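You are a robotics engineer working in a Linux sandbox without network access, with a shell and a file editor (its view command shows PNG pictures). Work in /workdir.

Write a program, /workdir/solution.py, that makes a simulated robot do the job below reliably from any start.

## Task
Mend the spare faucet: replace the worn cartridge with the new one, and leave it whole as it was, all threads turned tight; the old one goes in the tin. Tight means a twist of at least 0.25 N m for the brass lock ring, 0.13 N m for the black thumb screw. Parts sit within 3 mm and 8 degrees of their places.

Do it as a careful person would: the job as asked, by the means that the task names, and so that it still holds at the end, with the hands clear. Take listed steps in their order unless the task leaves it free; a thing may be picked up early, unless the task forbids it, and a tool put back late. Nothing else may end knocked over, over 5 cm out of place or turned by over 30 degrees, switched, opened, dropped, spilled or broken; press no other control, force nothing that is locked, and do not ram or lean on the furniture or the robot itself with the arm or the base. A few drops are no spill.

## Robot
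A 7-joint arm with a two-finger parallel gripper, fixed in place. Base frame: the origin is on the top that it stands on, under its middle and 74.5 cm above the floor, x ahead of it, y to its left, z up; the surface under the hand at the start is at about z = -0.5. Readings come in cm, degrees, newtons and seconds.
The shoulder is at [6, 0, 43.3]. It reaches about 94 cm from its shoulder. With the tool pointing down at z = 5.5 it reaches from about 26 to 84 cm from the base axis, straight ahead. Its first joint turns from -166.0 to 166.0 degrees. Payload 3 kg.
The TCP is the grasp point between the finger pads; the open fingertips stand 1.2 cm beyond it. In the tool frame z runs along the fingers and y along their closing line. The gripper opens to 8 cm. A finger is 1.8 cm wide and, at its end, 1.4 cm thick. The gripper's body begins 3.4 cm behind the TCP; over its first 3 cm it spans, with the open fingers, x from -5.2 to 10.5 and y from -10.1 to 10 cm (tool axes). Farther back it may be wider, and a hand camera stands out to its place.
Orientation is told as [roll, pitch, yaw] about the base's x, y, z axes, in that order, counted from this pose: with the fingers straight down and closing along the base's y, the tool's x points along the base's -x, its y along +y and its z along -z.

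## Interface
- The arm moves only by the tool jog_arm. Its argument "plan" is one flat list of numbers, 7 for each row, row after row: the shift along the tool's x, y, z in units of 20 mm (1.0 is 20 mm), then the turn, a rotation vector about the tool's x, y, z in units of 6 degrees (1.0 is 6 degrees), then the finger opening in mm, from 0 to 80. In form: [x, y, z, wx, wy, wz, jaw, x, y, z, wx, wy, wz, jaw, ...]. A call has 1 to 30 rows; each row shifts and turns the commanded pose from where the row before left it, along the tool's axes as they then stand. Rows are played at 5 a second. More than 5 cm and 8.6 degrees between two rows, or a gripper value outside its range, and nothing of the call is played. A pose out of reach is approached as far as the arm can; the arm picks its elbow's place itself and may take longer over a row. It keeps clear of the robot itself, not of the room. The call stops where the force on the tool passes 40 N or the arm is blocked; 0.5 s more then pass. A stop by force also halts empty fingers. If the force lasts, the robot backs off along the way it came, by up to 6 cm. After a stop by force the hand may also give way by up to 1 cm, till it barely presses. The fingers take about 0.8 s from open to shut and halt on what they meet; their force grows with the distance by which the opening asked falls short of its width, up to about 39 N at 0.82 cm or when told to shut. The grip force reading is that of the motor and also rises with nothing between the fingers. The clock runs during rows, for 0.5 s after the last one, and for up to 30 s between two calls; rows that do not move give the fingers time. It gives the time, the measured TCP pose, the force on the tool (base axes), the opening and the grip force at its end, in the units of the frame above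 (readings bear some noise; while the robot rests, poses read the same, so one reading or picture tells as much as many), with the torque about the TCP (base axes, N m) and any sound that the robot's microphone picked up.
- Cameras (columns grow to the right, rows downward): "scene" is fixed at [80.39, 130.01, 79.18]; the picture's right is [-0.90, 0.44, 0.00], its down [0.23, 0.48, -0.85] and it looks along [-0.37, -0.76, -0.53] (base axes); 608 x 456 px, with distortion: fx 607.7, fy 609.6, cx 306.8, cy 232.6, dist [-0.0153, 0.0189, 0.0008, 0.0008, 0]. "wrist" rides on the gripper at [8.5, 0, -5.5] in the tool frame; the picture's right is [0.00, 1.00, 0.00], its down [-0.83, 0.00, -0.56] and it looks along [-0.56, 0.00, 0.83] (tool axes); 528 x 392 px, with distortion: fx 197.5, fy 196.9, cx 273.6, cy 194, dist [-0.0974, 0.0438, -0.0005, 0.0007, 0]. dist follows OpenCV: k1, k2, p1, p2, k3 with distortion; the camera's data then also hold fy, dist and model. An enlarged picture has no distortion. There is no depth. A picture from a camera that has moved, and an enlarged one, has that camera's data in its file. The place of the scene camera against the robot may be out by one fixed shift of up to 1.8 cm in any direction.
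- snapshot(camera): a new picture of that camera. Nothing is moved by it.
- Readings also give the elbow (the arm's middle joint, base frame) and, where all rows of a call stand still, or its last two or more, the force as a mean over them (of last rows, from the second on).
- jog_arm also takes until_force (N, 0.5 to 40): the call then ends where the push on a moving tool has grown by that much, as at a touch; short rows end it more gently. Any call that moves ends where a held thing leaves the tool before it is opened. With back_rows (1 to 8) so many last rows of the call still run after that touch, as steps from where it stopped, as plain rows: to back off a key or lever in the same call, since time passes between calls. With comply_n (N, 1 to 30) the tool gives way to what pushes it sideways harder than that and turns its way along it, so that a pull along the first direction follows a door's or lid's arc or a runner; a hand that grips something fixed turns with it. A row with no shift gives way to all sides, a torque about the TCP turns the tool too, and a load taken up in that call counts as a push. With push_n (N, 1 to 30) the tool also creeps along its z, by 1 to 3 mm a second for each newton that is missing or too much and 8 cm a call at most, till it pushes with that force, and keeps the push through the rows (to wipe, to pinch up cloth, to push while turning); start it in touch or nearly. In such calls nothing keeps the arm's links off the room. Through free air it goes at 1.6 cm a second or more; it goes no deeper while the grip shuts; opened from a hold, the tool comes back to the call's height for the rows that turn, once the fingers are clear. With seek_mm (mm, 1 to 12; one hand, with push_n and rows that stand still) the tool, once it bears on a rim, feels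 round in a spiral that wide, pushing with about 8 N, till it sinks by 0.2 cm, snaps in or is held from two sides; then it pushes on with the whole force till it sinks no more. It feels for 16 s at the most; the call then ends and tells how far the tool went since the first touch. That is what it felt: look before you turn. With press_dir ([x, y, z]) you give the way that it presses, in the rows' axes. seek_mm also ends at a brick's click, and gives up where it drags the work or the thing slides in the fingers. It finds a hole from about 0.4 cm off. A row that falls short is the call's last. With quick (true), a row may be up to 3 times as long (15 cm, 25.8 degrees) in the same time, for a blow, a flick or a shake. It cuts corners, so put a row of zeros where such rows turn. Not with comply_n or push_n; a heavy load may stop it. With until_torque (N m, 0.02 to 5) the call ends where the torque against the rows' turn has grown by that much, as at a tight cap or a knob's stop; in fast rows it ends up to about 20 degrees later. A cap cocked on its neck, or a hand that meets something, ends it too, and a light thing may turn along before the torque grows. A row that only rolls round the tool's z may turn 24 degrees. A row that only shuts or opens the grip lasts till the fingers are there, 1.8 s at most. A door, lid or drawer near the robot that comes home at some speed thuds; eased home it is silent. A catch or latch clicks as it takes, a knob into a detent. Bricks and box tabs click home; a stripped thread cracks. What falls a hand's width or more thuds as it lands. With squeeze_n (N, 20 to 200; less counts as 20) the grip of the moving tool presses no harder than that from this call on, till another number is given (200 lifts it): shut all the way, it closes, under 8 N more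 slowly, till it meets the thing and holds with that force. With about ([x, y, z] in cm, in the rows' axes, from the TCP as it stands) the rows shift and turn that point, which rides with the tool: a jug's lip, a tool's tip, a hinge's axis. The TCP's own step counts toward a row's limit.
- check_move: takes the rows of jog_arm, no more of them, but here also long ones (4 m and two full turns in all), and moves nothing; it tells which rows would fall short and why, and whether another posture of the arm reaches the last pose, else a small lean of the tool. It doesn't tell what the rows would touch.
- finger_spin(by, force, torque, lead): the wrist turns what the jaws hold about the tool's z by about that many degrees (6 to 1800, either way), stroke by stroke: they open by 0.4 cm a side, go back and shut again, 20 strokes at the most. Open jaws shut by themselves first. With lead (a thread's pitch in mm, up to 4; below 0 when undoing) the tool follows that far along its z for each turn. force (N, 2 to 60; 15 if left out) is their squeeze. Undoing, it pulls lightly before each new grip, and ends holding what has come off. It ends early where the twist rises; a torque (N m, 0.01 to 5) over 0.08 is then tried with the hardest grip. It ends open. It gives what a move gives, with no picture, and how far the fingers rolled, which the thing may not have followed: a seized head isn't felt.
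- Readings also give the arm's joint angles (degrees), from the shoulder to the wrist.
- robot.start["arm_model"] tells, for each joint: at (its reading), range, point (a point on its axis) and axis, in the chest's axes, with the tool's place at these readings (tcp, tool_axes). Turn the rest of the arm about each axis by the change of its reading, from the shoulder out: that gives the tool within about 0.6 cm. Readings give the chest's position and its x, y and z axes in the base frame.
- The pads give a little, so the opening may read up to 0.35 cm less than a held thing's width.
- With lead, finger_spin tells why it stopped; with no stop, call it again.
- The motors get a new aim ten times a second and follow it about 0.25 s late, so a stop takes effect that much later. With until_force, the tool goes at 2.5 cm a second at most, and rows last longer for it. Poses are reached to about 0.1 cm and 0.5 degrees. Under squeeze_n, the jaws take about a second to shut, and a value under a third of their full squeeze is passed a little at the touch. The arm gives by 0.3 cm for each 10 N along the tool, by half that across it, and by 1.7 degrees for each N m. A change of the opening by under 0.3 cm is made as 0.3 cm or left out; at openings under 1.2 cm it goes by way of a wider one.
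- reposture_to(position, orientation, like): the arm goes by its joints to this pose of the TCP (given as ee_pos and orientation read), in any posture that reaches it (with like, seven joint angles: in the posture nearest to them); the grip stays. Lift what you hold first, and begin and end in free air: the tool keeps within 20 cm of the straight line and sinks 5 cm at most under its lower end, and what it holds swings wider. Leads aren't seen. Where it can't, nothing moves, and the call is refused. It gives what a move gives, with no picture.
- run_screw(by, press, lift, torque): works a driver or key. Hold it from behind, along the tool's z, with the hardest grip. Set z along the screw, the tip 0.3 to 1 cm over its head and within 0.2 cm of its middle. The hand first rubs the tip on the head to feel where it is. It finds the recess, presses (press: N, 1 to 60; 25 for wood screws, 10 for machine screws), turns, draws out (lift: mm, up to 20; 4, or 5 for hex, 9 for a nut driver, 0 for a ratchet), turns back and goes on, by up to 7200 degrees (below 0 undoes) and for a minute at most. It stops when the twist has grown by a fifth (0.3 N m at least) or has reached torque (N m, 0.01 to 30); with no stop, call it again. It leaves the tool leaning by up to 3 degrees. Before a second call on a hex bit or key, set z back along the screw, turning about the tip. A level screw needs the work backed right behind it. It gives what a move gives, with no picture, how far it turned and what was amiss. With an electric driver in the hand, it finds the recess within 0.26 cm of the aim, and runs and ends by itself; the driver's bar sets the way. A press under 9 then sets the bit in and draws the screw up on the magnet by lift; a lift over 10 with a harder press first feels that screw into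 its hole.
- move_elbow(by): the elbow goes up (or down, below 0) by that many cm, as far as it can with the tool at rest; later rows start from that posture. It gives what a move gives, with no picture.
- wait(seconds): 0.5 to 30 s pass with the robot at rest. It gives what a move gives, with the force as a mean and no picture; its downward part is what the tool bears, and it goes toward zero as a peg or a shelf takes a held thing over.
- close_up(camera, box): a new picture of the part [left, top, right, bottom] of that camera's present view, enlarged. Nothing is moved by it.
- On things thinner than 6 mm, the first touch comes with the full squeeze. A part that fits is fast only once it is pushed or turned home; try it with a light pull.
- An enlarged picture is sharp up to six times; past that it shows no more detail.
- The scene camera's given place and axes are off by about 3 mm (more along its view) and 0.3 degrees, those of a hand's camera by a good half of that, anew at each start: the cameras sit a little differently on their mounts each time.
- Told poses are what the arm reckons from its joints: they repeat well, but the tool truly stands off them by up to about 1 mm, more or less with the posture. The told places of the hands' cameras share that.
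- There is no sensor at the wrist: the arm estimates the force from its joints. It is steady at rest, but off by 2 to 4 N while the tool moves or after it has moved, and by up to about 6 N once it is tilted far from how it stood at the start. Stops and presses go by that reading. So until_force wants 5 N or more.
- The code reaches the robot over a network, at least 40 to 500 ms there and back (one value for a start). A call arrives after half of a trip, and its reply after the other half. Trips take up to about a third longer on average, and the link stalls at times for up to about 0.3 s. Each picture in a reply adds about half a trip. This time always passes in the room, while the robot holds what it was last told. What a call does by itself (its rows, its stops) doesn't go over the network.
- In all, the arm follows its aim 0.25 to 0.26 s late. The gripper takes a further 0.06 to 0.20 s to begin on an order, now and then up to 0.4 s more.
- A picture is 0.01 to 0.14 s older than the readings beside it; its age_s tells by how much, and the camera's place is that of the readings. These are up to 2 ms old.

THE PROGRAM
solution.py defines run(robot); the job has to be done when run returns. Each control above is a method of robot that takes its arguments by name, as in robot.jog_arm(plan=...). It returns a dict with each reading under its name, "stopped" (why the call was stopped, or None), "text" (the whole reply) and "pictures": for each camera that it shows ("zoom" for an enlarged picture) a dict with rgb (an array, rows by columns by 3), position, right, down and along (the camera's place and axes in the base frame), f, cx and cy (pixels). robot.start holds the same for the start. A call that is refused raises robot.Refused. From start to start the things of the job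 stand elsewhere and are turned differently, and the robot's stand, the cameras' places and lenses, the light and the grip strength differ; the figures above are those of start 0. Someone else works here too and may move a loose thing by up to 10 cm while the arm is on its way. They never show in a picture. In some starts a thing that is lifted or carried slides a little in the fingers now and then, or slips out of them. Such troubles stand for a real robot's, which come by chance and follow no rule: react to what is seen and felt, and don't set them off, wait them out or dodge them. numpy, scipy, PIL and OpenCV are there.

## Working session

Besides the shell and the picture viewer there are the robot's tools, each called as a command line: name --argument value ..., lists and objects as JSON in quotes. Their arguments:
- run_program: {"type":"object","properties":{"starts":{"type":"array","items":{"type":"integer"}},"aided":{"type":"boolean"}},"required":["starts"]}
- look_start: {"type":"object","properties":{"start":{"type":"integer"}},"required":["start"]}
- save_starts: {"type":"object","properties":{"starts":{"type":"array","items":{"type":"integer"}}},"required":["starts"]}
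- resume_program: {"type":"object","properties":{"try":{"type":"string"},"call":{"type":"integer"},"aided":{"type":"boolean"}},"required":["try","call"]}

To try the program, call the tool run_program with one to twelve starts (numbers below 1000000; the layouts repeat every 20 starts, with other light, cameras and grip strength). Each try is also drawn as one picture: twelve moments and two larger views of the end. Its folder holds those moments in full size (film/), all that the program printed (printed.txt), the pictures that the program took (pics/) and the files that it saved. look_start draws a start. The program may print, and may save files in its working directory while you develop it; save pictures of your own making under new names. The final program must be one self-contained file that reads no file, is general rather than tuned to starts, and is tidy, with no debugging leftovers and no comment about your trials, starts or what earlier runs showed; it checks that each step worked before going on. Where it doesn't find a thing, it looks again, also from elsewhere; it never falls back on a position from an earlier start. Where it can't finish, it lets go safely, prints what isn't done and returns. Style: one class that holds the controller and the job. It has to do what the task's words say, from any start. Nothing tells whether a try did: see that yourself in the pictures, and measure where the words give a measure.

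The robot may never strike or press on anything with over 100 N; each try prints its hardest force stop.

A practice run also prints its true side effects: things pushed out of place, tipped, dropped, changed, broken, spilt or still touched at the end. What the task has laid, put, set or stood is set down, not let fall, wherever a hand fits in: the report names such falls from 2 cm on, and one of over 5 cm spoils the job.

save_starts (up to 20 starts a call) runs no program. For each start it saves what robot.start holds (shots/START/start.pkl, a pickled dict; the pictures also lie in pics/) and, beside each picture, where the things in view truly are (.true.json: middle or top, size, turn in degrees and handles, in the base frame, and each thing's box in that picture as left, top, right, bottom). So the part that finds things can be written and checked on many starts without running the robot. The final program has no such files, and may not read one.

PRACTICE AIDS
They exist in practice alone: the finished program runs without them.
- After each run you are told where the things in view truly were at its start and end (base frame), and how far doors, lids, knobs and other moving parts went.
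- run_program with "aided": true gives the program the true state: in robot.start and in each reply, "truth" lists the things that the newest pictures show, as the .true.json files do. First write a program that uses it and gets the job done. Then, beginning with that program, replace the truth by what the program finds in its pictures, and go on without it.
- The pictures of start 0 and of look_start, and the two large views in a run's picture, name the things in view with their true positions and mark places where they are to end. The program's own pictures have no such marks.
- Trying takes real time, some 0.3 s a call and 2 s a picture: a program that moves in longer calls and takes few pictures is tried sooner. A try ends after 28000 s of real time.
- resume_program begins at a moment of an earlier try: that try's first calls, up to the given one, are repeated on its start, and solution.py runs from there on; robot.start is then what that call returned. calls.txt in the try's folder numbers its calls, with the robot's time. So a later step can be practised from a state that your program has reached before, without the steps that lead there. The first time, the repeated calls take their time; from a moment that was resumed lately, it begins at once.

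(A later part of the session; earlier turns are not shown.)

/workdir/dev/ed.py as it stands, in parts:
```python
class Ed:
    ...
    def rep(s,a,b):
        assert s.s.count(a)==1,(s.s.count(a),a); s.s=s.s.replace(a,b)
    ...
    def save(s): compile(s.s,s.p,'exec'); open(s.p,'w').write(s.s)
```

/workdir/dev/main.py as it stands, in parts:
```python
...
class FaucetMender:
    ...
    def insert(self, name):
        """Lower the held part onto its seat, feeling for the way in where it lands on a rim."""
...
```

```bash
cd /workdir && sed -n 420,900p dev/main.py
```

```text
    steps = np.arange(-2.5 * spread - 2, 2.5 * spread + 2, 0.5)
    probes = np.float32(pixels[:, None] + steps[:, None] * across[:, None])
    slopes = [cv2.remap(slope, probes, None, cv2.INTER_CUBIC) for slope in view.slopes]
    strength = edge_strength(slopes, across[:, None])
    weights = strength * (strength == ndimage.maximum_filter1d(strength, 5)) * np.exp(-0.5 * (steps / spread) ** 2)
    return weights ** 3 @ steps / ((weights ** 3).sum(1) + 1e-9), weights.max(1)


def rough_match(view, poses, marks, blur):
    """Quick scores of many poses of a shape, whose edges may be off by some pixels."""
    kinds = marks[:, 12].astype(int)
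    across = trace(view, poses[0], marks)[1]
    ways = np.round(np.arctan2(across[:, 1], across[:, 0]) * 8 / np.pi).astype(int) % 8
    rows, columns, within = pixel_indices(view, apply(inv(view.camera) @ poses, marks[:, :3]))

    def mean(values, chosen):
        return np.where(within, values, 0.4)[:, chosen].sum(1) / max(chosen.sum(), 1)

    edges = mean(np.exp(-0.5 * (view.distances[ways, rows, columns] / blur) ** 2), kinds <= OUTLINE)
    return edges * (0.3 + 0.7 * mean(view.colours[kinds, rows, columns], kinds > OUTLINE))


def match(view, solids, pose):
    """How well, from 0 to 1, the edges and colours of a view agree with a shape at a pose."""
    marks = visible(view, solids, pose)
    kinds = marks[:, 12].astype(int)
    pixels, across, within = trace(view, pose, marks)
    edge, face = within & (kinds <= OUTLINE), within & (kinds > OUTLINE)
    if edge.sum() < 15 or not face.any() or within.mean() < 0.5:
        return 0.0
    columns, rows = pixels[face].round().astype(int).T
    weights = nearest_edges(view, pixels[edge], across[edge], 1.5)[1]
    exposure = min(1.4 * len(marks) / len(facing(view, solids, pose)), 1)
    return exposure * weights.sum() / (len(weights) + 5) * (0.3 + 0.7 * view.colours[kinds[face], rows, columns].mean())


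def polish(sights, place, found, slack, spreads):
    """Improve the parameters of the pose place(view, parameters) by drawing marks onto edges in some views."""
    for spread in spreads:
        rows, gaps = [np.diag(1 / slack)], [-found / slack]
        for view, marks in sights:
            pixels, across, within = trace(view, place(view, found), marks)
            edge = within & (marks[:, 12] <= OUTLINE)
            if edge.any():
                offsets, weights = nearest_edges(view, pixels[edge], across[edge], spread)
                weights = np.sqrt(weights) / (1.5 * spread)
                poses = inv(view.camera) @ [place(view, found + step) for step in 1e-4 * np.eye(len(slack))]
                motion = project(view, apply(poses, marks[edge, :3])) - pixels[edge]
                rows.append(((motion * across[edge]).sum(-1) * 1e4 * weights).T)
                gaps.append(offsets * weights)
        found = found + np.linalg.lstsq(np.vstack(rows), np.concatenate(gaps), rcond=None)[0]
    return found


def shortlist(views, solids, guesses, scatter, pivot, blur):
    """Of many random poses near some guesses, those that roughly fit best: score, pivot, nudge and the rest."""
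    draws = np.random.default_rng(0).uniform(-1, 1, (min(4000, 100000 // len(guesses)), 6)) * scatter
    draws[0] = 0
    nudges = np.array([nudge(draw) for draw in draws])
    found = []
    for guess in guesses:
        outer = shift(*apply(guess, skin(solids)).mean(0)) if pivot is None else pivot
        inner = inv(outer) @ guess
        scores = sum(rough_match(view, outer @ nudges @ inner, facing(view, solids, guess, 1500 // blur), blur)
                     for view in views)
        found += [(scores[i], outer, draws[i], inner) for i in np.argsort(-scores)[:23 // len(guesses) + 1]]
    return sorted(found, key=lambda entry: -entry[0])


def locate(views, solids, guesses, scatter, pivot=None):
    """The best score and pose of a shape near some guesses; the worst of several views counts half.

    scatter tells how far it may be shifted along and turned about the axes of the pivot; without a
    pivot, these are the base's axes through the shape's middle.
    """
    scatter = slack = np.maximum(scatter, 1e-3)
    for count, blur in ((24, 10), (10, 5)) if len(guesses) > 1 else ():
        best = shortlist(views, solids, guesses, scatter, pivot, blur)[:count]
        guesses, scatter = [outer @ nudge(by) @ inner for _, outer, by, inner in best], 0.45 * scatter
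    found = shortlist(views, solids, guesses, scatter, pivot, 3)
    for count, spreads in ((24, (5, 4, 3, 2, 1.5)), (3, (2, 1.5, 1.5, 1.5))):
        best, found = sorted(found, key=lambda entry: -entry[0])[:count], []
        for _, outer, by, inner in best:
            sights = [(view, visible(view, solids, outer @ nudge(by) @ inner)) for view in views]
            by = polish(sights, lambda _, by: outer @ nudge(by) @ inner, by, slack / 2, spreads)
            scores = sorted(match(view, solids, outer @ nudge(by) @ inner) for view in views)
            found.append((np.mean(scores + scores[1:]), outer, by, inner))
    score, outer, by, inner = max(found, key=lambda entry: entry[0])
    return score, outer @ nudge(by) @ inner


def locate_loose(views, name, solids, guesses, scatter):
    """The same for a part that may lie any way: upright if that fits as well, a round one with its y axis level."""
    score, pose = locate(views, solids, guesses, scatter)
    middle = shift(*skin(solids).mean(0))
    upright = shift(*(pose @ middle)[:3, 3]) @ turn(z=heading(pose)) @ inv(middle)
    rival = locate(views, solids, [upright], [0.5, 0.5, 1, 0, 0, 10])
    if tilt(pose) > 30 and name != 'lever':
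        pose = pose @ turn(z=np.degrees(np.arctan2(-pose[2, 1], -pose[2, 0])))
    return rival if rival[0] > 0.94 * score else (score, pose)


def chart(view, height):
    """For each colour, a map of the grid at some height: 1 where the view shows it, -1 another, 0 nothing."""
    points = np.insert(GRID.reshape(-1, 2), 2, height, 1)
    rows, columns, shown = pixel_indices(view, apply(inv(view.camera), points))
    shown[shown] = ~hidden(points[shown], view.camera[:3, 3], view.screens)
    return (shown * (2 * view.colours[:, rows, columns] - 1)).reshape(-1, *GRID.shape[:2])


def cell(pose):
    """The row and column of the grid under a pose."""
    return tuple(np.int32((pose[:2, 3] - GRID[0, 0]) / (GRID[1, 1] - GRID[0, 0]))[::-1])


def patches(mask):
    """The grid points of each connected patch of a map, largest first, without specks and threads."""
    labels, count = ndimage.label(ndimage.binary_opening(mask, np.ones((2, 2))))
    return sorted((GRID[labels == label + 1] for label in range(count)), key=len, reverse=True)


def rectangle(points, height):
    """The pose, with x along the short side, and the half sizes of the least rectangle round some points."""
    centre, sizes, angle = cv2.minAreaRect(np.float32(points))
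    return shift(*centre, height) @ turn(z=angle + 90 * (sizes[0] > sizes[1])), np.sort(sizes) / 2


def inside(points, frame, half_sizes):
    """Which level points lie in a rectangle."""
    return (abs((points - frame[:2, 3]) @ frame[:2, :2]) < half_sizes).all(-1)


class FaucetMender:
    """The arm's controller, its knowledge of where things are, and the job."""

    def __init__(self, robot):
        self.robot = robot
        self.troubles = RuntimeError, LookupError, robot.Refused
        self.setbacks, self.dice = 0, np.random.default_rng(0)
        self.state = self.tool = None
        self.read(robot.start)
        self.aim, self.opening = self.tool, 8.0
        self.lens = robot.start['pictures']['wrist']
        self.mount, self.mount_error = inv(self.tool) @ camera_pose(self.lens), np.eye(4)
        self.view, self.tints = None, []
        self.floor, self.scale, self.solids = 0.4, 1.0, faucet_solids(1.0)
        self.furniture = list(STAND)
        self.board, self.board_size, self.tin_size = np.eye(4), np.full(2, np.inf), np.zeros(2)
        # Each thing's carrier and its pose on that; chains of carriers end in 'room', 'hand' or 'lost'.
        self.places = {name: (part.carrier, shift(z=part.seat)) for name, part in PARTS.items()}
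        self.places.update({name: ('lost', np.eye(4)) for name in ('faucet', 'tin', 'new')})
        self.threaded, self.recess = set(THREADS), 0.0

    # ------------------------------------------------------------ where things are

    def chain(self, name):
        """A thing and all that carry it."""
        return [name, *self.chain(self.places[name][0])] if name in self.places else [name]

    def pose(self, name):
        if name not in self.places:
            return self.tool if name == 'hand' else np.eye(4)
        carrier, relative = self.places[name]
        return self.pose(carrier) @ relative

    def note(self, name, carrier, pose=None):
        self.places[name] = carrier, inv(self.pose(carrier)) @ (self.pose(name) if pose is None else pose)

    def held(self):
        return next((name for name, (carrier, _) in self.places.items() if carrier == 'hand'), None)

    def seat(self, name):
        return self.pose(PARTS[name].carrier) @ shift(z=PARTS[name].seat * self.scale)

    def height(self, name):
        """How far a part stands above its seat."""
        return self.pose(name)[2, 3] - self.seat(name)[2, 3]

    def shape(self, name, without=()):
        """The solids of a thing and of what it carries, in its own frame."""
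        solids = list(self.solids.get(name, []))
        for load, (carrier, relative) in self.places.items():
            if carrier == name and load not in without:
                solids += moved(self.shape(load, without), relative)
        return solids

    def on_board(self, points, margin=0.0):
        return inside(points, self.board, self.board_size - margin)

    def in_tin(self, point):
        return inside(point, self.pose('tin'), self.tin_size - 1)

    def lies_in_tin(self, name):
        return self.in_tin(apply(self.pose(name), skin(self.solids[name])).mean(0)[:2])

    def fence(self, name):
        """Keep out of where the leaflet may be: it leans back from behind the board, and behind a thing lying there."""
        rear = apply(inv(self.board) @ self.pose(name), skin(self.solids[name]))[:, 0].min()
        foot = self.board @ shift(np.clip(rear - 0.5 * self.setbacks, *-self.board_size[0] - [10, 1.8]))
        self.furniture = STAND + moved([box(-10, 0, -40, 40, -5, 32)], foot @ turn(y=-29))

    # ------------------------------------------------------------ moving

    def read(self, reply):
        self.state = reply
        self.tool = shift(*reply['ee_pos'])
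        self.tool[:3, :3] = Rotation.from_euler('xyz', reply['orientation'], degrees=True).as_matrix()
        self.tool = self.tool @ FINGERS_DOWN

    def rows(self, poses):
        steps = [inv(start) @ goal for start, goal in zip([self.aim, *poses], poses)]
        return [float(value) for step in steps for value in (*step[:3, 3] / 2, *rotvec(step) / 6, 10 * self.opening)]

    def tuck_elbow(self):
        """Raise the elbow where it has swung far out beside the board, toward the wall or the camera's post."""
        if abs((self.state['elbow'] - self.board[:3, 3]) @ self.board[:3, 0]) > 24 and self.board_size[0] < np.inf:
            with suppress(self.robot.Refused):
                self.read(self.robot.move_elbow(by=5))

    def play(self, poses, **options):
        """Lead the commanded pose through some poses; False where a touch or twist ends the move early."""
        leaning = max(pose[2, 2] for pose in [self.aim, *poses]) > -0.99
        count = (10 if options else 5) if leaning else 30  # a lean may swing the elbow out within a few rows
        for first in range(0, len(poses), count):
            chunk = poses[first:first + count]
            self.tuck_elbow()
            self.read(self.robot.jog_arm(plan=self.rows(chunk), **options))
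            reason = self.state['stopped'] or ('out of reach' if 'out of reach' in self.state['text'] else '')
            if "row's line" in reason:
                way = unit((chunk[-1] - self.aim)[:3, 3])
                self.aim = shift(*way * (way @ (self.tool - self.aim)[:3, 3])) @ self.aim
                return False
            self.aim = self.tool if reason or 'seek_mm' in options else chunk[-1]
            if self.held() and ('left the tool' in reason or self.state['width'] < 0.15):
                self.note(self.held(), 'lost')
                raise RuntimeError('a part slipped out of the fingers')
            if 'torque grew' in reason or 'passed its limit' in reason and 'until_force' in options:
                return False
            if reason and 'seek_mm' not in options:
                raise RuntimeError(reason)
        return True

    def go(self, goal, speed=10.0, force=None):
        return self.play(between(self.aim, goal, speed / 5), **({'until_force': force} if force else {}))

    def steer(self, goal, speed, force):
        """Go to a goal, making up for how far the tool now stands off its commanded pose."""
        return self.go(goal @ inv(self.tool) @ self.aim, speed, force)

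    def rise(self, by, speed=8.0, force=None):
        return self.go(shift(z=by) @ self.aim, speed, force)

    def roll(self, angle, speed=75.0, **options):
        """Turn about the tool's axis; positive is clockwise from above."""
        count = int(np.ceil(5 * abs(angle) / speed))
        return self.play([self.aim @ turn(z=angle * (i + 1) / count) for i in range(count)], **options)

    def fingers(self, opening, squeeze=200):
        self.opening = min(opening, 8.0)
        self.play([self.aim], squeeze_n=squeeze)

    def headroom(self, points):
        """The least height of some points over the board, the tin's floor or the bench."""
        ground = TIN_FLOOR * self.in_tin(points[:, :2]) - BOARD_THICKNESS * ~self.on_board(points[:, :2], -0.5)
        return (points[:, 2] - self.floor - ground).min()

    def clearance(self, poses, target=None):
        """The hand's least gap to anything, at each pose; the fingers and their load may touch the target."""
        fingers = finger_solids(self.opening or self.state['width'] + PLAY)
        loads = [solid.marks[:, :3] for solid in self.shape('hand')]
        front = fingers + [box(*np.c_[load.min(0), load.max(0)].ravel()) for load in loads]
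        hand, palm, tips = skin(PALM + front, 4), skin(PALM, 3), skin(fingers)
        things = [(skin(solids, 5), side) for solids, side in
                  ((self.shape('room'), PALM), (self.shape('room', [target]), front)) if solids]
        return np.array([min(distance(apply(pose, hand), self.furniture),
                             self.headroom(apply(pose, palm)), 3 * self.headroom(apply(pose, tips)) + 0.5,
                             *(distance(apply(inv(pose), thing), side) for thing, side in things)) for pose in poses])

    def roomiest(self, poses, target):
        """The first of some tool poses that has ample room, or else the one with the most."""
        return poses[self.clearance(poses, target).clip(max=1).argmax()]

    def reachable(self, stops):
        poses = []
        for start, goal in zip([self.aim, *stops], stops):
            poses += between(start, goal, 30, 60)
        return 'fall short' not in self.robot.check_move(plan=self.rows(poses))['text']

    def route(self, goal, then):
        """The lowest clear way up, across and down to a goal, if the arm can follow it and go on from there."""
        ends = self.clearance([self.aim, goal]) - 0.2
        needs = min(1.0, ends[0]), min(1.8, *ends), min(1.0, ends[1])
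        lowest = max(self.aim[2, 3], goal[2, 3])
        if max(self.aim[2, 2], goal[2, 2]) > -0.96:  # low and near the base, a change of lean turns the wrist over
            lowest = max(lowest, 55 - max(31, min(radius(self.aim), radius(goal))))
        refusals = 0
        for height, slant in product(np.arange(lowest, max(lowest + 1, 30), 2), (0, 0.5, 1)):
            stops = [within_reach(shift(*np.r_[slant * end[:2, 2] / end[2, 2], 1] * (height - end[2, 3])) @ end)
                     for end in (self.aim, goal)] + [goal]
            if all(self.clearance(between(start, end, 1.5)).min() > need
                   for start, end, need in zip([self.aim, *stops], stops, needs)):
                if self.reachable([*stops, *then]):
                    return stops
                refusals += 1
                if refusals == 4:
                    break
        return None

    def reposture(self, pose, like):
        orientation = Rotation.from_matrix((pose @ FINGERS_DOWN)[:3, :3]).as_euler('xyz', degrees=True)
        with suppress(self.robot.Refused):
            self.read(self.robot.reposture_to(position=pose[:3, 3].tolist(), orientation=orientation.tolist(),
                                              like=[float(angle) for angle in like]))
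            self.aim = pose

    def centre_elbow(self):
        """Bring the elbow back where it has wandered sideways, in steps so small that the tool hardly stirs."""
        before = np.inf
        while 18 < abs(self.state['joint angles'][2]) < before - 2 and self.clearance([self.aim])[0] > 1:
            joints = self.state['joint angles']
            before = abs(joints[2])
            self.reposture(self.aim, joints + np.clip(joints[2], -20, 20) * np.array([1, 0, -1, 0, 0, 0, 0]))

    def travel(self, goal, then=()):
        """Go through free air to a goal; False, without a move, where there is no way."""
        stops = self.route(goal, then)
        if stops is None:
            return False
        self.play([*between(self.aim, stops[0], 2.5), stops[0], *between(*stops[:2], 2.5)])
        self.centre_elbow()
        if not self.go(goal, 2.5, 10):
            raise RuntimeError('something is in the way')
        drift = inv(self.aim) @ self.tool
        self.aim = self.aim @ nudge(0.25 * np.r_[drift[:3, 3], rotvec(drift)])
        return True

    def approach(self, goals, costs, lift, target=None):
        """Hover over the best of some tool poses that is clear and within reach; tell which it is."""
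        costs = costs + self.dice.uniform(0, self.setbacks, len(goals)) + [strain(goal) for goal in goals]
        usable = [i for i in np.argsort(costs)[:500] if costs[i] < np.inf]
        gaps = dict(zip(usable, self.clearance([goals[i] for i in usable], target)))
        for i in sorted((i for i in usable if gaps[i] > 0.3), key=lambda i: costs[i] + 3 * max(0, 1.6 - gaps[i]))[:16]:
            hovers = [shift(z=lift) @ goals[i]] + ([] if self.held() else [goals[i] @ shift(z=-lift)])
            if self.travel(self.roomiest(hovers, target), [shift(z=-0.5) @ goals[i]]):
                return i
        raise LookupError('no clear way within reach')

    # ------------------------------------------------------------ looking

    def look(self, points=None, margin=0.0, sought=None):
        """Take a new wrist view, enlarged round some points or whole; the grey palm in it gives the light's tint."""
        size = np.array(self.lens['rgb'].shape[1::-1])
        middle = half = size / 2
        if points is not None:
            seen = apply(inv(self.tool @ self.mount), points)
            depths = np.maximum(seen[:, 2:], 3)
            rays = np.clip(seen[:, :2] / depths, -1.6, 1.6)
            bend = np.polyval([*self.lens['dist'][1::-1], 1], (rays ** 2).sum(1, keepdims=True))
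            pixels = rays * bend * self.lens['f'] + [self.lens['cx'], self.lens['cy']]
            border = margin * self.lens['f'] / depths
            low, high = np.clip([(pixels - border).min(0), (pixels + border).max(0)], 0, size)
            half = size / 2 * max(*(high - low) / size, 1 / 6)
            middle = np.clip((low + high) / 2, half, size - half)
        frame = [int(round(value)) for value in (*middle - half, *middle + half)]
        picture = self.robot.close_up(camera='wrist', box=frame)['pictures']['zoom']
        if points is None:
            self.tints.append(tint_of(picture['rgb'][-15:]))
        hand = moved(PALM_IN_VIEW + finger_solids(self.state['width']) + self.shape('hand', [sought]), self.tool)
        backdrop = self.furniture if self.setbacks < 2 else STAND  # a part may have rolled toward the leaflet
        self.view = study(picture, self.mount_error, np.median(self.tints, 0),
                          hand + self.shape('room', [sought, 'tin']) + backdrop)
        return self.view

    def look_for(self, name, guesses, scatter):
        return self.look(apply(np.array(guesses), skin(self.shape(name), 5)).reshape(-1, 3), 1 + scatter[0], name)

    def see(self, name, scatter, guesses=None):
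        """Look for a thing near its known pose or some guesses; note its pose if it is there."""
        guesses, carrier = guesses or [self.pose(name)], self.places[name][0]
        score, pose = locate([self.look_for(name, guesses, scatter)], self.shape(name), guesses, scatter,
                             self.tool if carrier == 'hand' else None)
        if score > FAIR_MATCH:
            self.note(name, 'room' if carrier == 'lost' else carrier, pose)
        return score > FAIR_MATCH

    def see_standing(self, name):
        """Look for a thing that should stand or lie where it was."""
        return self.see(name, [1.2, 1.2, 0, 0, 0, {'ring': 0, 'dome': 0, 'faucet': 12}.get(name, 25)])

    def see_held(self):
        """Measure how the held part sits in the fingers, where it may have slid."""
        name = self.held()
        spin = 12 if name == 'lever' else 1
        return self.see(name, [0.4, 0.05, 0.5, 1, 7, spin]) or self.see(name, [0.8, 0.1, 1, 2, 25, 2 * spin])

    def lookouts(self, name):
        """Places to look down on: where a thing was last, then the rest of the board."""
        return [self.pose(name), *(self.board @ shift(y=side * self.board_size[1]) for side in (0, 1, -1))]

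    def circle(self, place):
        """Bring the camera to three sides in turn, over the point of the board that is nearest to a place."""
        local = np.clip((inv(self.board) @ place)[:2, 3], 9 - self.board_size, self.board_size - 9)
        for wrist in sorted((-115, 0, 115), reverse=bool(wrist_turn(self.aim) > 0)):
            yield self.travel(over(within_radii(self.board @ shift(*local), 38, 70), 27, wrist))

    def oddities(self):
        """A map: -1 where a new view shows the board, the bench, the faucet's plate or the tin, 1 anything else."""
        maps = chart(self.look(), self.floor + 1.5)
        usual = ((maps[GREEN] > 0) | ndimage.binary_dilation(maps[RED] > 0, np.ones((3, 3)))
                 | (maps[BLACK] > 0) & inside(GRID, self.pose('faucet'), 6.5)
                 | (maps[EVEN] > 0) & ~self.on_board(GRID, 2))
        return abs(maps[GREEN]) * np.where(usual, -1, 1)

    def hunches(self, name, was_loose):
        """Where a part may be, as carrier, guesses and scatter: where it lay, over its seat, or at an odd patch."""
        part, solids = PARTS[name], self.solids[name]
        if was_loose:
            yield 'room', [self.pose(name)], [1.5, 1.5, 0.3, 5, 5, 25]
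        if 'room' in self.chain(part.carrier):
            perches = [self.seat(name) @ shift(z=height + 1) @ attitude @ shift(z=-1) for attitude in attitudes(name)
                       for height in np.arange(0.5, part.clear, 1.5) if tilt(attitude) < 65]
            if name == 'lever':  # its handle may have dropped onto the spout
                perches += [self.seat(name) @ shift(x, 0, 1.5) @ turn(y=pitch) for x in (0, 1) for pitch in (50, 75)]
            yield part.carrier, perches, [0.8, 0.8, 0.9, 16, 16, 16]
        rests = [resting(solids, attitude) for attitude in attitudes(name)]
        for lookout in self.lookouts(name):
            odd = ndimage.binary_closing(sum(self.oddities() for _ in self.circle(lookout)) > 0, np.ones((3, 3)))
            sites = [rectangle(patch, self.floor + 0.2) for patch in patches(odd) if 5 < len(patch) < 400]
            sites = [site for site in sites if self.on_board(site[0][:2, 3], -15) and 22 < radius(site[0]) < 82]
            sites.sort(key=lambda site: spacing(site[0], lookout) - 40 * self.on_board(site[0][:2, 3]))
            for site, half_sizes in sites[:5]:
                span = max(1.5, abs(half_sizes[1] - np.ptp(skin(solids), axis=0).max() / 2))
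                yield 'room', site @ rests, [span, span, 1.1, 16, 16, 16]

    def search(self, name):
        """Find a part however it lies, by close views from three sides."""
        was_loose, bore_screw = self.places[name][0] == 'room', self.places['screw'][0] == name
        self.note(name, 'lost')
        if bore_screw:
            self.note('screw', 'lost')
        finds = []
        for carrier, guesses, scatter in self.hunches(name, was_loose):
            views = [self.look_for(name, guesses, scatter) for _ in self.circle(np.mean(guesses, 0))]
            score, pose = locate_loose(views, name, self.solids[name], guesses, scatter)
            if carrier == 'room' or apply(inv(self.seat(name)) @ pose, skin(self.solids[name][:1]))[:, 2].min() > -0.5:
                finds.append((score, pose, carrier))
                if score > SURE_MATCH:
                    break
        score, pose, carrier = max(finds, key=lambda find: find[0], default=(0, None, None))
        if score < GOOD_MATCH:
            raise RuntimeError(f'the {name} part is nowhere to be seen')
        gap = self.headroom(apply(pose, skin(self.solids[name])))
        self.note(name, carrier, shift(z=-gap) @ pose if gap < 0.9 else pose)
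        if bore_screw:
            with suppress(RuntimeError):
                self.search('screw')

    def see_faucet(self):
        """Find the faucet at a large black patch on the board, which is its plate."""
        plates = patches(self.on_board(GRID, 1.2) & (chart(self.look(), self.floor + 1)[BLACK] > 0))
        scatter = [4, 4, 0.7 if 'lost' in self.chain('faucet') else 0, 0, 0, 16]
        turns = [turn(z=yaw) for yaw in range(0, 360, 30)]
        return any(self.see('faucet', scatter, list(shift(*plate.mean(0), self.floor) @ turns)) for plate in plates[:2])

    def see_tin(self):
        """Find the tin as the large red patch on the board."""
        view = self.look()
        rim, foot = (chart(view, self.floor + height)[RED] for height in (TIN_RIM, TIN_FLOOR))
        for patch in patches((rim > 0) & (foot >= 0) & self.on_board(GRID, -6))[:1]:
            frame, half_sizes = rectangle(patch, self.floor)
            if 3.2 < half_sizes[0] and half_sizes[1] < 8:
                x, y = self.tin_size = half_sizes
                self.solids['tin'] = [box(-x, x, -y, y, 0, TIN_RIM)]
                self.note('tin', 'room', frame)
                return True
        return False

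    def find(self, name):
        """Find anything anew, looking from one place after another."""
        if name in PARTS:
            return self.search(name)
```

```bash
cd /workdir && sed -n 900,1421p dev/main.py
```

```text
            return self.search(name)
        glance = self.see_tin if name == 'tin' else self.see_faucet
        if not any(glance() for lookout in self.lookouts(name) for _ in self.circle(lookout)):
            raise RuntimeError(f'the {name} is nowhere to be seen')

    def first_views(self):
        """The scene camera's view, then the wrist camera's as the hand turns on the spot."""
        picture = self.robot.snapshot(camera='scene')['pictures']['scene']
        paleness = picture['rgb'].min(-1)
        yield study(picture, np.eye(4), tint_of(picture['rgb'][paleness >= np.percentile(paleness, 70)]), [])
        for wrist in (-45, -135, 45, 135):
            self.centre_elbow()
            self.go(over(self.aim, 0, wrist))
            yield self.look()

    def find_board(self):
        """Find the green board, go to it level, as there may be shelves overhead, and chart it from above."""
        for view in self.first_views():
            found = patches(chart(view, self.floor)[GREEN] > 0)
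            if found and len(found[0]) > 1500:
                break
        else:
            raise RuntimeError('the board is nowhere to be seen')
        middle = within_radii(shift(*found[0].mean(0)), 42, 65)
        self.go(over(middle, max(self.aim[2, 3], 33), -90))
        votes = 0
        for wrist in (-135, -45, 45, 135):
            self.centre_elbow()
            self.go(over(middle, 38, wrist))
            votes += chart(self.look(), self.floor)[GREEN]
        self.board, self.board_size = rectangle((patches(votes > 0) or found)[0], self.floor)

    def calibrate(self):
        """Measure the faucet's pose and size, and the camera's error on its mount, from views all round."""
        sights, rows, eyes = [], [], []
        for height, wrist in ((28, 60), (20, 125), (20, 40), (20, -45), (20, -130), (28, -120)):
            if not (self.travel(over(self.pose('faucet'), self.floor + height - self.pose('faucet')[2, 3], wrist))
                    and self.see('faucet', [1, 1, 1, 0.3, 0.3, 4])):
                raise RuntimeError('the faucet is not where it was')
            sights.append((self.view, visible(self.view, self.shape('faucet'), self.pose('faucet'))))
            eyes.append(self.view.camera[:3, 3])
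            rows.append(np.c_[np.eye(3), -self.tool[:3, :2], eyes[-1] - self.pose('faucet')[:3, 3]])
        *position, x, y, scale = np.linalg.lstsq(np.vstack(rows), np.concatenate(eyes), rcond=None)[0]
        rough = shift(*position) @ turn(z=heading(self.pose('faucet')))

        def mount_error(by):
            return inv(self.mount) @ shift(*by[6:8]) @ self.mount @ turn(*by[8:11])

        def place(view, by):
            return view.camera @ inv(view.camera @ mount_error(by)) @ rough @ nudge(by) @ scaling(scale + by[11])

        slack = np.array([1, 1, 1, 0.1, 0.1, 3, 0.3, 0.3, 0.3, 0.3, 0.3, 0.05])
        by = polish(sights, place, np.r_[np.zeros(6), x, y, np.zeros(4)], slack, (5, 4, 3, 2, 2) + (1.5,) * 6)
        if min(match(view, self.shape('faucet'), place(view, by)) for view, _ in sights) < FAIR_MATCH:
            raise RuntimeError('the views of the faucet disagree')
        self.mount_error = self.mount_error @ mount_error(by)
        self.settle(rough[2, 3] + by[2], self.scale * (scale + by[11]))
        self.note('faucet', 'room', rough @ shift(*by[:3]) @ turn(z=by[5]))
        # Views cannot tell the faucet's height from the camera's own; a touch on the lever does.
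        offset = self.press('lever')
        self.mount_error = inv(self.mount) @ shift(z=-offset) @ self.mount @ self.mount_error
        self.settle(self.floor + offset, self.scale)

    def settle(self, floor, scale):
        """Adopt a new height of the board and a new size of the parts."""
        if abs(floor - self.floor) > 2 or abs(scale - 1) > 0.15:
            raise RuntimeError('the measures of the faucet disagree')
        for name, (carrier, relative) in self.places.items():
            relative[2, 3] += PARTS[name].seat * (scale - self.scale) if carrier in self.places else floor - self.floor
        self.floor = self.board[2, 3] = floor
        self.scale = scale
        self.solids.update(faucet_solids(scale))

    def survey(self):
        self.find_board()
        for name in ('faucet', 'tin', 'new'):
            self.note(name, 'lost', self.board)
        self.find('faucet')
        if (inv(self.board) @ self.pose('faucet'))[0, 0] < 0:
            self.board = self.board @ turn(z=180)
        self.fence('faucet')
        self.calibrate()
        self.find('tin')
        self.find('new')
        # With the lever's height known by touch, a touch on the board settles the size of things.
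        spots, costs = self.free_spots([[0, 0, 0]])
        offset = self.touch(spots @ shift(z=TIP) @ FINGERS_DOWN, costs, 8)
        self.settle(self.floor + offset, self.scale - offset / (PARTS['lever'].seat + PARTS['lever'].top))

    # ------------------------------------------------------------ handling

    def recover(self, name):
        """Find a part, or what carries it, if that is lost."""
        if 'lost' in self.chain(name):
            self.find(self.chain(name)[-2])

    def reach(self, name, goals, costs, lift):
        """Hover over one of some tool poses, given in a thing's frame, and make sure that it is there; tell which."""
        found_again = False
        for _ in range(5):
            base, expected = self.chain(name)[-2], self.pose(name)
            chosen = self.approach([expected @ goal for goal in goals], costs, lift, base)
            if not (self.see_standing(base) or found_again):
                self.find(base)
                found_again = spacing(expected, self.pose(name)) < 0.6
            elif spacing(expected, self.pose(name)) < 0.6 and norm(rotvec(inv(expected) @ self.pose(name))) < 12:
                return chosen
        raise RuntimeError(f'the {name} part cannot be made out from nearby')

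    def grip(self, goal, width, squeeze=200):
        """Bring the open fingers round a part of some width and close them on it."""
        if spacing(self.aim, goal) < 1:
            self.go(shift(z=max(self.aim[2, 3] - goal[2, 3], 0)) @ goal)
        if not self.go(goal, 2.5, 8) and self.tool[2, 3] > goal[2, 3] + 0.3:
            raise RuntimeError('the fingers met something on their way to a part')
        self.fingers(0, squeeze)
        if abs(self.state['width'] - width) > (0.25 if goal[2, 2] < -0.9 else 0.45):
            raise RuntimeError('the fingers missed a part')

    def let_go(self):
        self.fingers(self.state['width'] + PLAY)

    def back_off(self, by, speed, target=None):
        """Move up, straight or along the fingers, whichever leaves more room."""
        self.go(self.roomiest([shift(z=by) @ self.aim, self.aim @ shift(z=-by)], target), speed)

    def draw_out(self):
        """Move sideways from under whatever overhangs the hand or its load."""
        for length, yaw in [(0, 0), *product((3, 6, 9), range(0, 360, 30))]:
            out = shift(*length * turn(z=yaw)[:3, 0]) @ self.aim
            legs = (self.clearance(between(*leg, 1.0)) for leg in ((self.aim, out), (out, shift(z=10) @ out)))
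            if all(gaps.min() > min(gaps[0] - 0.2, 1) for gaps in legs):
                return self.go(out, 2.5, 10)
        return False

    def release(self, carrier, pose):
        """Ease the push on the held part, let go of it and lift the hand away."""
        name = self.held()
        self.note(name, carrier, pose)
        self.rise(self.tool[2, 3] - self.aim[2, 3])
        self.let_go()
        self.back_off(4.5, 8, self.chain(name)[-2])

    def touch(self, goals, costs, force):
        """Push down with the fingertips at the best of some tool poses; tell how far above it they stop."""
        goal = goals[self.approach(goals, costs, 4.5, 'faucet')]
        if self.steer(shift(z=1.2) @ goal, 2.5, 8):
            self.steer(shift(z=-1.8) @ goal, min(0.8, 10 / force), force)
        height = self.tool[2, 3] - goal[2, 3]
        self.go(shift(z=max(height, 0) + 4.5) @ goal)
        return height

    def press(self, name, wrist=0):
        """Press on a fitted part; tell how far above its seat it stands."""
        part = PARTS[name]
        goals = [self.seat(name) @ turn(z=yaw) @ shift(z=part.top * self.scale + TIP) @ FINGERS_DOWN
                 for yaw in range(0, 360, part.grips)]
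        self.fingers(part.straddle * self.scale)
        return self.touch(goals, [abs(wrist_turn(goal) - wrist) / 10 for goal in goals], part.push)

    def pull(self, height):
        """Lift the held part to a height above its seat; False where it sticks or the faucet hangs on it."""
        return self.rise(max(height - self.height(self.held()), 0), 1.5, 32) and self.state['contact_force'][2] > -9

    def pick(self, name, goals, costs, width):
        """Grip a part with the best of some grasps and lift it clear; False where none can be reached."""
        self.fingers(width + PLAY)
        try:
            chosen = self.reach(name, goals, costs, 5 if 'faucet' in self.chain(name) else 3.5)
        except LookupError:
            return False
        carrier, pose, fitted = self.places[name][0], self.pose(name), 'faucet' in self.chain(name)
        self.grip(pose @ goals[chosen], width)
        self.note(name, 'hand')
        self.places[name][1][1, 3] = inv(goals[chosen])[1, 3]
        if not fitted:
            self.back_off(1.8, 3)
            self.draw_out()
        elif not (self.rise(0.8, 0.5, 14 if name in FASTENERS else 32)
                  and self.pull(PARTS[name].entry) and self.pull(PARTS[name].clear)):
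            self.go(pose @ goals[chosen], 1.0, 26)
            self.release(carrier, pose)
            self.threaded.add(FASTENERS.get(name, name))
            raise RuntimeError(f'the {name} part does not come off')
        if self.chain('screw')[1] == name:
            self.note('screw', name, self.seat('screw'))
        self.see_held()
        return True

    def shove(self, name):
        """Push a loose part toward the open."""
        self.fingers(0.1)
        points = apply(self.pose(name), skin(self.solids[name]))
        others, length = self.shape('room', [name]) + self.furniture, self.dice.uniform(3, 9)
        strokes, costs = [], []
        for way in (turn(z=yaw) for yaw in range(0, 360, 20)):
            steps = way @ [shift(x) for x in np.linspace(0, length, 4)] @ inv(way)
            track = apply(steps[1:], points)
            merit = (6 * min(*distance(track, others), 1) + 2 * distance(track[-1] + [0, 0, 5], others)
                     + 20 * self.on_board(track[-1, :, :2], 1).mean())
            x, y, z = apply(inv(way), points).T
            lanes = y.mean(), y.min() + 0.5, y.max() - 0.5
            for lane, spin, lean in product(lanes, range(0, 360, 45), (0, 25, -25, 45, -45)):
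                met = abs(y - lane) < 1.4
                level = z[met].max() - 0.8
                start = way @ shift(x[met & (z > level)].min() - 2, lane, level) @ turn(z=spin) @ turn(y=lean)
                strokes.append(steps @ start @ shift(z=TIP) @ FINGERS_DOWN)
                costs.append(abs(lane - y.mean()) + abs(lean) / 10 + strain(strokes[-1][-1]) - merit)
        strokes = np.array(strokes)
        blocked = np.min([self.clearance(strokes[:, i], name) for i in (1, 2, 3)], 0) < 0.3
        stroke = strokes[self.approach(strokes[:, 0], np.where(blocked, np.inf, costs), 2.5)]
        if self.go(stroke[0], 2.0, 8):
            self.go(stroke[-1], 1.5, 8)
        self.back_off(3, 3, name)
        self.find(name)

    def slide_faucet(self, recess):
        """Slide the faucet by its spout, if that can be reached, until it stands some way behind its place."""
        if abs(recess - self.recess) < 1:
            return
        grasps = [shift(9.7 * self.scale, 0, 5.5 * self.scale) @ turn(y=lean) @ turn(z=yaw) @ shift(z=TIP)
                  @ FINGERS_DOWN for lean, yaw in product((0, 20, 40), (0, 180))]
        self.fingers(SPOUT_WIDTH * self.scale + PLAY)
        with suppress(LookupError):
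            grasp = grasps[self.reach('faucet', grasps, [50 * grasp[2, 2] for grasp in grasps], 3.5)]
            faucet = self.pose('faucet')
            self.grip(faucet @ grasp, SPOUT_WIDTH * self.scale)
            for _ in range(2):
                self.steer(faucet @ shift(self.recess - recess) @ grasp, 1.5, 25)
            advance = (inv(faucet) @ self.tool - grasp)[0, 3]
            self.recess -= advance
            self.note('faucet', 'room', faucet @ shift(advance))
            self.let_go()
            self.back_off(3.5, 8, 'faucet')

    def fetch_out(self, name):
        """Bring a loose part that the fingers cannot get round into the open, moving the spout from over it."""
        if self.places[name][0] != 'room' or self.lies_in_tin(name):
            raise LookupError(f'the hand cannot get at the {name} part')
        if inside(self.pose(name)[:2, 3], self.pose('faucet') @ shift(10), [4, 7]):
            self.slide_faucet(RECESS)
        choices = top_grasps(name, self.scale), *spare_grasps(name, self.scale, self.solids[name], self.pose(name))
        if self.recess > 1 and any(self.pick(name, *grasps) for grasps in choices):
            self.park()
        else:
            self.shove(name)
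        self.slide_faucet(0)

    def take(self, name):
        """Get a part into a grip from its top, first freeing it and righting it on the board if need be."""
        for other in PARTS if self.setbacks > 1 else ():
            if other == name or self.places[other][0] == 'room' and spacing(self.pose(other), self.pose(name)) < 12:
                self.find(other)
        for _ in range(7):
            self.fence(name)
            if FASTENERS.get(name) in self.threaded:
                self.unscrew(FASTENERS[name])
            from_top = self.pick(name, *top_grasps(name, self.scale))
            if from_top and (name == 'screw' or tilt(FINGERS_DOWN @ self.places[name][1]) < 35):
                return
            spares = spare_grasps(name, self.scale, self.solids[name], self.pose(name))
            if from_top or any(self.pick(name, *grasps) for grasps in spares):
                self.park()
            else:
                self.fetch_out(name)
        raise RuntimeError(f'the {name} part cannot be gripped from its top')

    def set_down(self, spots, costs, lift, target=None):
        """Set the held part on the best of some spots."""
        name = self.held()
        spot = spots[self.approach([spot @ inv(self.places[name][1]) for spot in spots], costs, lift, target)]
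        self.see_held()
        if target == 'tin' and not (self.see_tin() and self.in_tin(spot[:2, 3])):
            raise RuntimeError('the tin is not where it was')
        goal = spot @ inv(self.places[name][1])
        self.go(shift(z=lift) @ goal)
        self.go(shift(z=0.6) @ goal, 2.5, 6)
        self.go(shift(z=-1.4) @ goal, 0.8, 6)
        if self.tool[2, 3] > goal[2, 3] + 0.9:
            raise RuntimeError(f'something lies under the {name} part')
        self.release('room', shift(*(self.pose(name) - spot)[:2, 3]) @ spot)
        if tilt(spot) > 1 or not self.see_standing(name):
            self.find(name)

    def free_spots(self, extent):
        """Poses on the board with room for something that spans some points, and their costs."""
        things = skin(self.shape('room'), 9)
        tall = things[things[:, 2] > self.floor + 4.5]
        green = ndimage.uniform_filter(1.0 * chart(self.look(), self.floor)[GREEN], 12)
        wide, long = self.board_size - 3.1
        spots, costs = [], []
        for x, y, yaw in product(np.arange(wide, -wide, -2), np.arange(-long, long, 2), range(0, 360, 45)):
            spot = self.board @ shift(x, y) @ turn(z=yaw)
            points = apply(spot, np.array(extent))[:, :2]
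            room, elbow_room = (norm(points[:, None] - others[:, :2], axis=-1).min() for others in (things, tall))
            if room > 3.2 and 29 < radius(spot) < 76 and self.on_board(points, 3).all():
                spots.append(spot)
                costs.append(np.interp(room, [3, 5, 7], [10, 2, 0]) + max(0, 12 - elbow_room) / 2 - green[cell(spot)]
                             + 8 * ~self.on_board(spot[:2, 3], 5) + max(0, 4 - x) / 2
                             + max(0, abs(radius(spot) - 50) - 17) / 2 + spacing(spot, self.tool) / 20)
        return np.reshape(spots, (-1, 4, 4)), np.array(costs)

    def park(self):
        """Leave the held part on a roomy place, as upright as its grip allows, where the hand can come at its top."""
        name = self.held()
        spots, costs = self.free_spots([[x, 0, 0] for x in ((-3.3, 0.7, 4.2) if name == 'lever' else (0,))])
        way = turn(z=np.degrees(np.arctan2(*self.places[name][1][2, 1::-1])))
        lean = turn(y=48) if name in ('lever', 'screw') else turn(y=26) @ turn(z=180)
        regrasps = spots @ shift(z=2) @ way @ lean @ FINGERS_DOWN
        bother = [min(strain(goal), 50) for goal in regrasps] + 50 * (self.clearance(regrasps) < 0.6)
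        for gap, angle in product((0, 0.7), TILTS[name]):
            rest = shift(z=gap) @ resting(self.solids[name], way @ turn(y=angle) @ inv(way))
            with suppress(LookupError):
                return self.set_down(spots @ rest, costs + bother * (angle >= 90), 1.5)
        raise LookupError(f'there is no place for the {name} part')

    def push_home(self, name):
        """Push the held cartridge down against its seal, in short steps that each make up for the arm's give."""
        home = shift(z=-self.height(name) - 0.25) @ self.tool
        for _ in range(25):
            gap, step = (self.tool - home)[2, 3], min(0.6, GIVE * (FIRM_PUSH - self.state['contact_force'][2]))
            if not (self.steer(shift(z=max(gap - step, 0)) @ home, 0.5, FIRM_PUSH) and 0.1 < step < gap):
                break

    def insert(self, name):
        """Lower the held part onto its seat, feeling for the way in where it lands on a rim."""
        part = PARTS[name]
        seats = [shift(z=part.seat * self.scale) @ turn(z=yaw) for yaw in range(0, 360, part.seats)]
        for _ in range(3):
            goals = [seat @ inv(self.places[name][1]) for seat in seats]
            seat = seats[self.reach(part.carrier, goals, np.zeros(len(seats)), part.clear)]
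            for height in (part.clear - 0.3, part.entry + 0.5):
                if not self.see_held():
                    raise RuntimeError(f'the {name} part sits askew in the fingers')
                goal = self.pose(part.carrier) @ seat @ inv(self.places[name][1])
                self.steer(shift(z=height) @ goal, 2.0, 8)
            self.steer(shift(z=part.entry + 0.25) @ goal, 0.8, 6)
            self.steer(shift(z=-0.6) @ goal, 0.8, 6)
            if self.height(name) > (part.entry - 0.15 if name == 'new' else 0.75):
                self.play([self.aim] * 3, push_n=6, seek_mm=3, press_dir=(-self.aim[2, :3]).tolist())
            if name == 'new':
                self.push_home(name)
            if name == 'lever':  # left cocked, it would flick the screw out when pressed level
                self.see_held()
            if self.height(name) < 0.9 and tilt(self.pose(name)) < 8:
                return self.release(part.carrier, self.seat(name))
            self.rise(part.clear - self.height(name), 1.5, 32)
        raise RuntimeError(f'the {name} part does not go on')

    # ------------------------------------------------------------ threads

    def grip_thread(self, name, height, wrist, squeeze):
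        """Swing the open fingers round a threaded part, some height above its seat, and grip it."""
        goal = over(self.seat(name), PARTS[name].tips * self.scale + TIP + height, wrist)
        self.roll(wrist_turn(self.aim) - wrist, 110)
        self.grip(goal, PARTS[name].width * self.scale, squeeze)

    def hover_thread(self, name, wrist):
        self.fingers(PARTS[name].width * self.scale + PLAY)
        goal = over(self.seat(name), PARTS[name].tips * self.scale + TIP, wrist)
        self.reach('faucet', [inv(self.pose('faucet')) @ goal @ turn(z=yaw) for yaw in (0, 120, 240)], [0, 5, 5], 5)

    def unscrew(self, name):
        """Turn a part until it lifts freely, and leave it resting on its thread."""
        thread = THREADS[name]
        self.hover_thread(name, -110)
        self.grip_thread(name, 0, -110, 200)
        self.roll(-45, 25)
        self.let_go()
        for stroke in range(14):
            self.grip_thread(name, thread.pitch * min(stroke * 220 / 360, thread.turns), -110, 20)
            free = self.roll(-220, until_torque=RUNNING_TWIST)
            loose = (stroke > 2 or not free) and self.rise(0.6, 0.6, 7)
            if loose:
                self.rise(-0.5, 1.0)
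            self.let_go()
            if loose:
                self.note(name, PARTS[name].carrier, shift(z=thread.pitch * thread.turns) @ self.seat(name))
                self.threaded.remove(name)
                return self.rise(5)
        raise RuntimeError(f'the {name} does not come undone')

    def twist(self, limit=np.inf):
        """The torque met while rolling on in small steps, which stop at a limit."""
        readings = []
        while len(readings) < 10:
            self.roll(2.5)
            readings.append(self.state['moment'][2])
            if len(readings) > 1 and min(readings[-2:]) > limit:
                return min(readings[-2:])
        return np.mean(readings[2:])

    def tighten(self, name):
        """Run a part down its thread with a light grip, then turn it with the hardest until it resists twice."""
        thread = THREADS[name]
        self.hover_thread(name, 110)
        turns_left = thread.turns
        for _ in range(24):
            self.grip_thread(name, thread.pitch * max(turns_left, 0), 125, 20)
            self.rise(-0.15)
            free = self.roll(190, 35, until_torque=RUNNING_TWIST)
            turns_left -= (125 - wrist_turn(self.aim)) / 360
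            self.let_go()
            if (turns_left < 0 or not free) and self.feels_tight(name):
                break
        else:
            raise RuntimeError(f'the {name} does not tighten')
        self.rise(5)
        self.note(name, PARTS[name].carrier, self.seat(name))
        if self.press(name) > 0.2:
            raise RuntimeError(f'the {name} binds above its seat')

    def feels_tight(self, name):
        thread = THREADS[name]
        wrist, idle = wrist_turn(self.aim), self.twist()
        for _ in range(2):
            self.grip_thread(name, 0, wrist, 200)
            twist = self.twist(idle + thread.ample) - idle
            self.let_go()
            if twist < thread.tight:
                return False
        return True

    # ------------------------------------------------------------ the job

    def remove(self, name):
        """Take a part off the faucet and stand it on the board."""
        self.recover(name)
        if 'faucet' in self.chain(name):
            self.take(name)
            self.park()

    def discard(self, name):
        """Stand a part in the tin."""
        self.recover(name)
        if self.setbacks:
            self.find('tin')
        if not self.lies_in_tin(name):
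            self.take(name)
            along = [0, *np.linspace(-1, 1, 4) * (self.tin_size[1] - 3.3)]
            spots = [self.pose('tin') @ shift(0, y, TIN_FLOOR) @ turn(z=yaw)
                     for y, yaw in product(along, range(0, 360, 45))]
            self.set_down(spots, [spacing(spot, self.pose('tin')) for spot in spots], 5, 'tin')
        if not self.lies_in_tin(name):
            raise RuntimeError(f'the {name} part is not in the tin')

    def fit(self, name):
        """Put a part on the faucet, and press it home unless it is threaded."""
        self.recover(name)
        self.take(name)
        self.insert(name)
        if name not in THREADS:
            for wrist in (0, -90, 45):
                height = self.press(name, wrist)
                if abs(height) < 0.15 + 0.02 * self.setbacks:
                    return
            self.note(name, PARTS[name].carrier if height > 0 else 'lost', shift(z=height) @ self.seat(name))
            raise RuntimeError(f'the {name} part is not home')

    def fasten(self, name):
        """Fit a threaded part, unless it is felt to rest on its thread already, and tighten it."""
        self.recover(name)
        if 'faucet' in self.chain(name) and not -0.3 < self.press(name) < 0.9:
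            self.note(name, 'lost')
        if 'faucet' not in self.chain(name):
            self.fit(name)
        self.tighten(name)

    def get_clear(self):
        """Put down whatever is held and lift the hand away."""
        try:
            if self.held():
                name = self.held()
                on_faucet = spacing(self.pose(name), self.pose('faucet')) < 3
                self.rise(max(PARTS[name].clear - self.height(name), 0) if on_faucet else 1.5, 1.5, 32)
                self.park()
        except self.troubles:
            if self.held():
                self.rise(self.floor - self.aim[2, 3], 2.0, 6)
                self.release('lost', self.pose(self.held()))
        self.fingers(self.state['width'] + 1.5 if self.opening == 0 else self.opening)
        for _ in range(12):  # a wrist that has turned over follows only a little at a time, and is turned back aloft
            with suppress(RuntimeError):
                self.go(within_reach(shift(z=np.clip(self.floor + 24 - self.aim[2, 3], 0, 6)) @ self.aim))
            if abs(self.state['joint angles'][4]) < 90:
                return
        aloft = over(within_radii(shift(*self.aim[:2, 3]), 34, 70), 32, 0)
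        self.reposture(aloft, [easy_heading(aloft) - 45, 0, 0, 130, 0, 40, 0])

    def attempt(self, step, *arguments):
        """Try a step a few times, getting clear after each setback; tell the last setback if it never works."""
        setback = None
        for self.setbacks in range(6):
            try:
                if setback:
                    self.get_clear()
                step(*arguments)
                return None
            except self.troubles as trouble:
                setback = trouble
        return setback

    def mend(self):
        steps = [('find the faucet, the tin and the new cartridge', self.survey),
                 ('take off the thumb screw and the lever', self.remove, 'lever'),
                 ('take off the dome', self.remove, 'dome'),
                 ('take off the lock ring', self.remove, 'ring'),
                 ('put the worn cartridge in the tin', self.discard, 'worn'),
                 ('fit the new cartridge', self.fit, 'new'),
                 ('fit and tighten the lock ring', self.fasten, 'ring'),
                 ('fit the dome', self.fit, 'dome'),
                 ('fit the lever', self.fit, 'lever'),
                 ('fit and tighten the thumb screw', self.fasten, 'screw')]
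        setback = None
        while steps and not (setback := self.attempt(*steps[0][1:])):
            del steps[0]
        self.attempt(self.get_clear)
        print(f'Not done ({setback}): ' + '; '.join(step[0] for step in steps) if steps else 'The faucet is mended.')


def run(robot):
    FaucetMender(robot).mend()
```

```bash
cd /workdir && cat dev/ed.py; cat dev/mk.py; cat dev/x12.py; cat dev/thin.py; ls runs/091_start8; grep -n "elbow\|reposture" runs/091_start8/printed.txt | head -60
```

```text
class Ed:
    def __init__(s,p='/workdir/dev/main.py'): s.p=p; s.s=open(p).read()
    def rep(s,a,b):
        assert s.s.count(a)==1,(s.s.count(a),a); s.s=s.s.replace(a,b)
    def span(s,a,b,new):
        i=s.s.index(a); j=s.s.index(b,i); s.s=s.s[:i]+new+s.s[j:]
    def save(s): compile(s.s,s.p,'exec'); open(s.p,'w').write(s.s)
"""mk.py [stop=key] [resume=run:key] [extra=file]"""
import sys, pickle, zlib, base64
s = open('/workdir/dev/main.py').read() + open('/workdir/dev/harness.py').read()
for a in sys.argv[1:]:
    k, v = a.split('=', 1)
    if k == 'stop': s += f"CONFIG['stop'] = {v!r}\n"
    if k == 'extra': s += open(v).read()
    if k == 'resume':
        run, key = v.split(':'); n, d = pickle.load(open(f'/workdir/runs/{run}/states.pkl', 'rb'))[key]; print('resume at call', n)
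        s += f"CONFIG['resume'] = {key!r}, {base64.b64encode(zlib.compress(pickle.dumps(d)))!r}\nCONFIG['call'] = {n}\n"
compile(s, 'solution.py', 'exec'); open('/workdir/solution.py', 'w').write(s)
def _stress(j):
    rng = np.random.default_rng(int(j.state['clock'] * 10))
    for name in rng.permutation(['ring', 'dome', 'lever']).tolist():
        def step():
            x = rng.uniform((5.2 + {'ring': 2.2, 'dome': 2.6, 'lever': 1.9}[name]) * j.scale + 0.3, 10.3)
            j.slide_faucet(RECESS); j.take(name)
            y = rng.uniform(-2, 3); yaws = range(0, 360, 30) if name != 'lever' else (-90, -70, 70, 90)
            spots = [j.pose('faucet') @ shift(d * j.scale, y) @ turn(z=a) for d in (14.5, 15.5, 16.5) for a in yaws]
            j.set_down(spots, np.repeat(np.arange(3) * 3.0, len(yaws)), 1.5)
            j.recess = (inv(j.pose('faucet')) @ j.pose(name))[0, 3] - x
            j.slide_faucet(0); j.recess = 0.0
            j.log('PLANTED', name, (inv(j.pose('faucet')) @ j.pose(name))[:2, 3], j.T['faucet']['c'], j.T['faucet']['yaw'])
        try: step()
        except j.troubles as e: j.log('!! SETBACK planting', e); j.get_clear(); continue
        def fetch(name): j.recover(name); j.take(name); j.park()
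        j.log('FETCHED', name, j.attempt(fetch, name), j.T['faucet']['c'], j.T['faucet']['yaw'])
    raise Done()
CONFIG['fasten ring'] = _stress
CONFIG['most'] = 1000


import traceback
class Thin(FaucetMender):
    def where(self, frames): return '>'.join(f.name for f in frames if f.name not in ('read', 'where', 'run', 'mend', 'attempt', 'logged', '<module>') and hasattr(self, f.name))
    def read(self, reply):
        super().read(reply)
        if 'passed its limit' in (reply.get('stopped') or ''):
            print(round(reply['clock']), 'STOP', self.key, self.where(traceback.extract_stack()), reply['stopped'][:75])
    def attempt(self, step, *a):
        self.key = ' '.join([step.__name__, *a])
        def logged(*a):
            try: step(*a)
            except self.troubles as t:
                print(round(self.state['clock']), 'SETBACK', self.key, str(t)[:60], self.where(traceback.extract_tb(t.__traceback__))); raise
        return super().attempt(logged, *a)
def run(robot): Thin(robot).mend()
calls.txt
film
film.png
joints.pkl
log.txt
pics
pics.pkl
printed.txt
solution.py
states.pkl
```

```bash
cd /workdir && cp dev/main.py dev/main_091.py && python3 - <<'E'
import sys; sys.path.insert(0,'dev')
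from ed import Ed
e=Ed()
e.rep("        before = np.inf\n", "        before = 95  # past about a right angle of the third joint, the same steps would swing the elbow out\n")
e.rep("self.board[:3, 0]) > 24 and", "self.board[:3, 0]) > 22 and")
e.save()
E
awk 'length>120' dev/main.py; python3 dev/mk.py extra=dev/x12.py; tail -5 runs/091_start8/solution.py; tail -30 runs/091_start8/printed.txt
```

```text
        def fetch(name): j.recover(name); j.take(name); j.park()
        j.log('FETCHED', name, j.attempt(fetch, name), j.T['faucet']['c'], j.T['faucet']['yaw'])
    raise Done()
CONFIG['fasten ring'] = _stress
CONFIG['most'] = 1000
```

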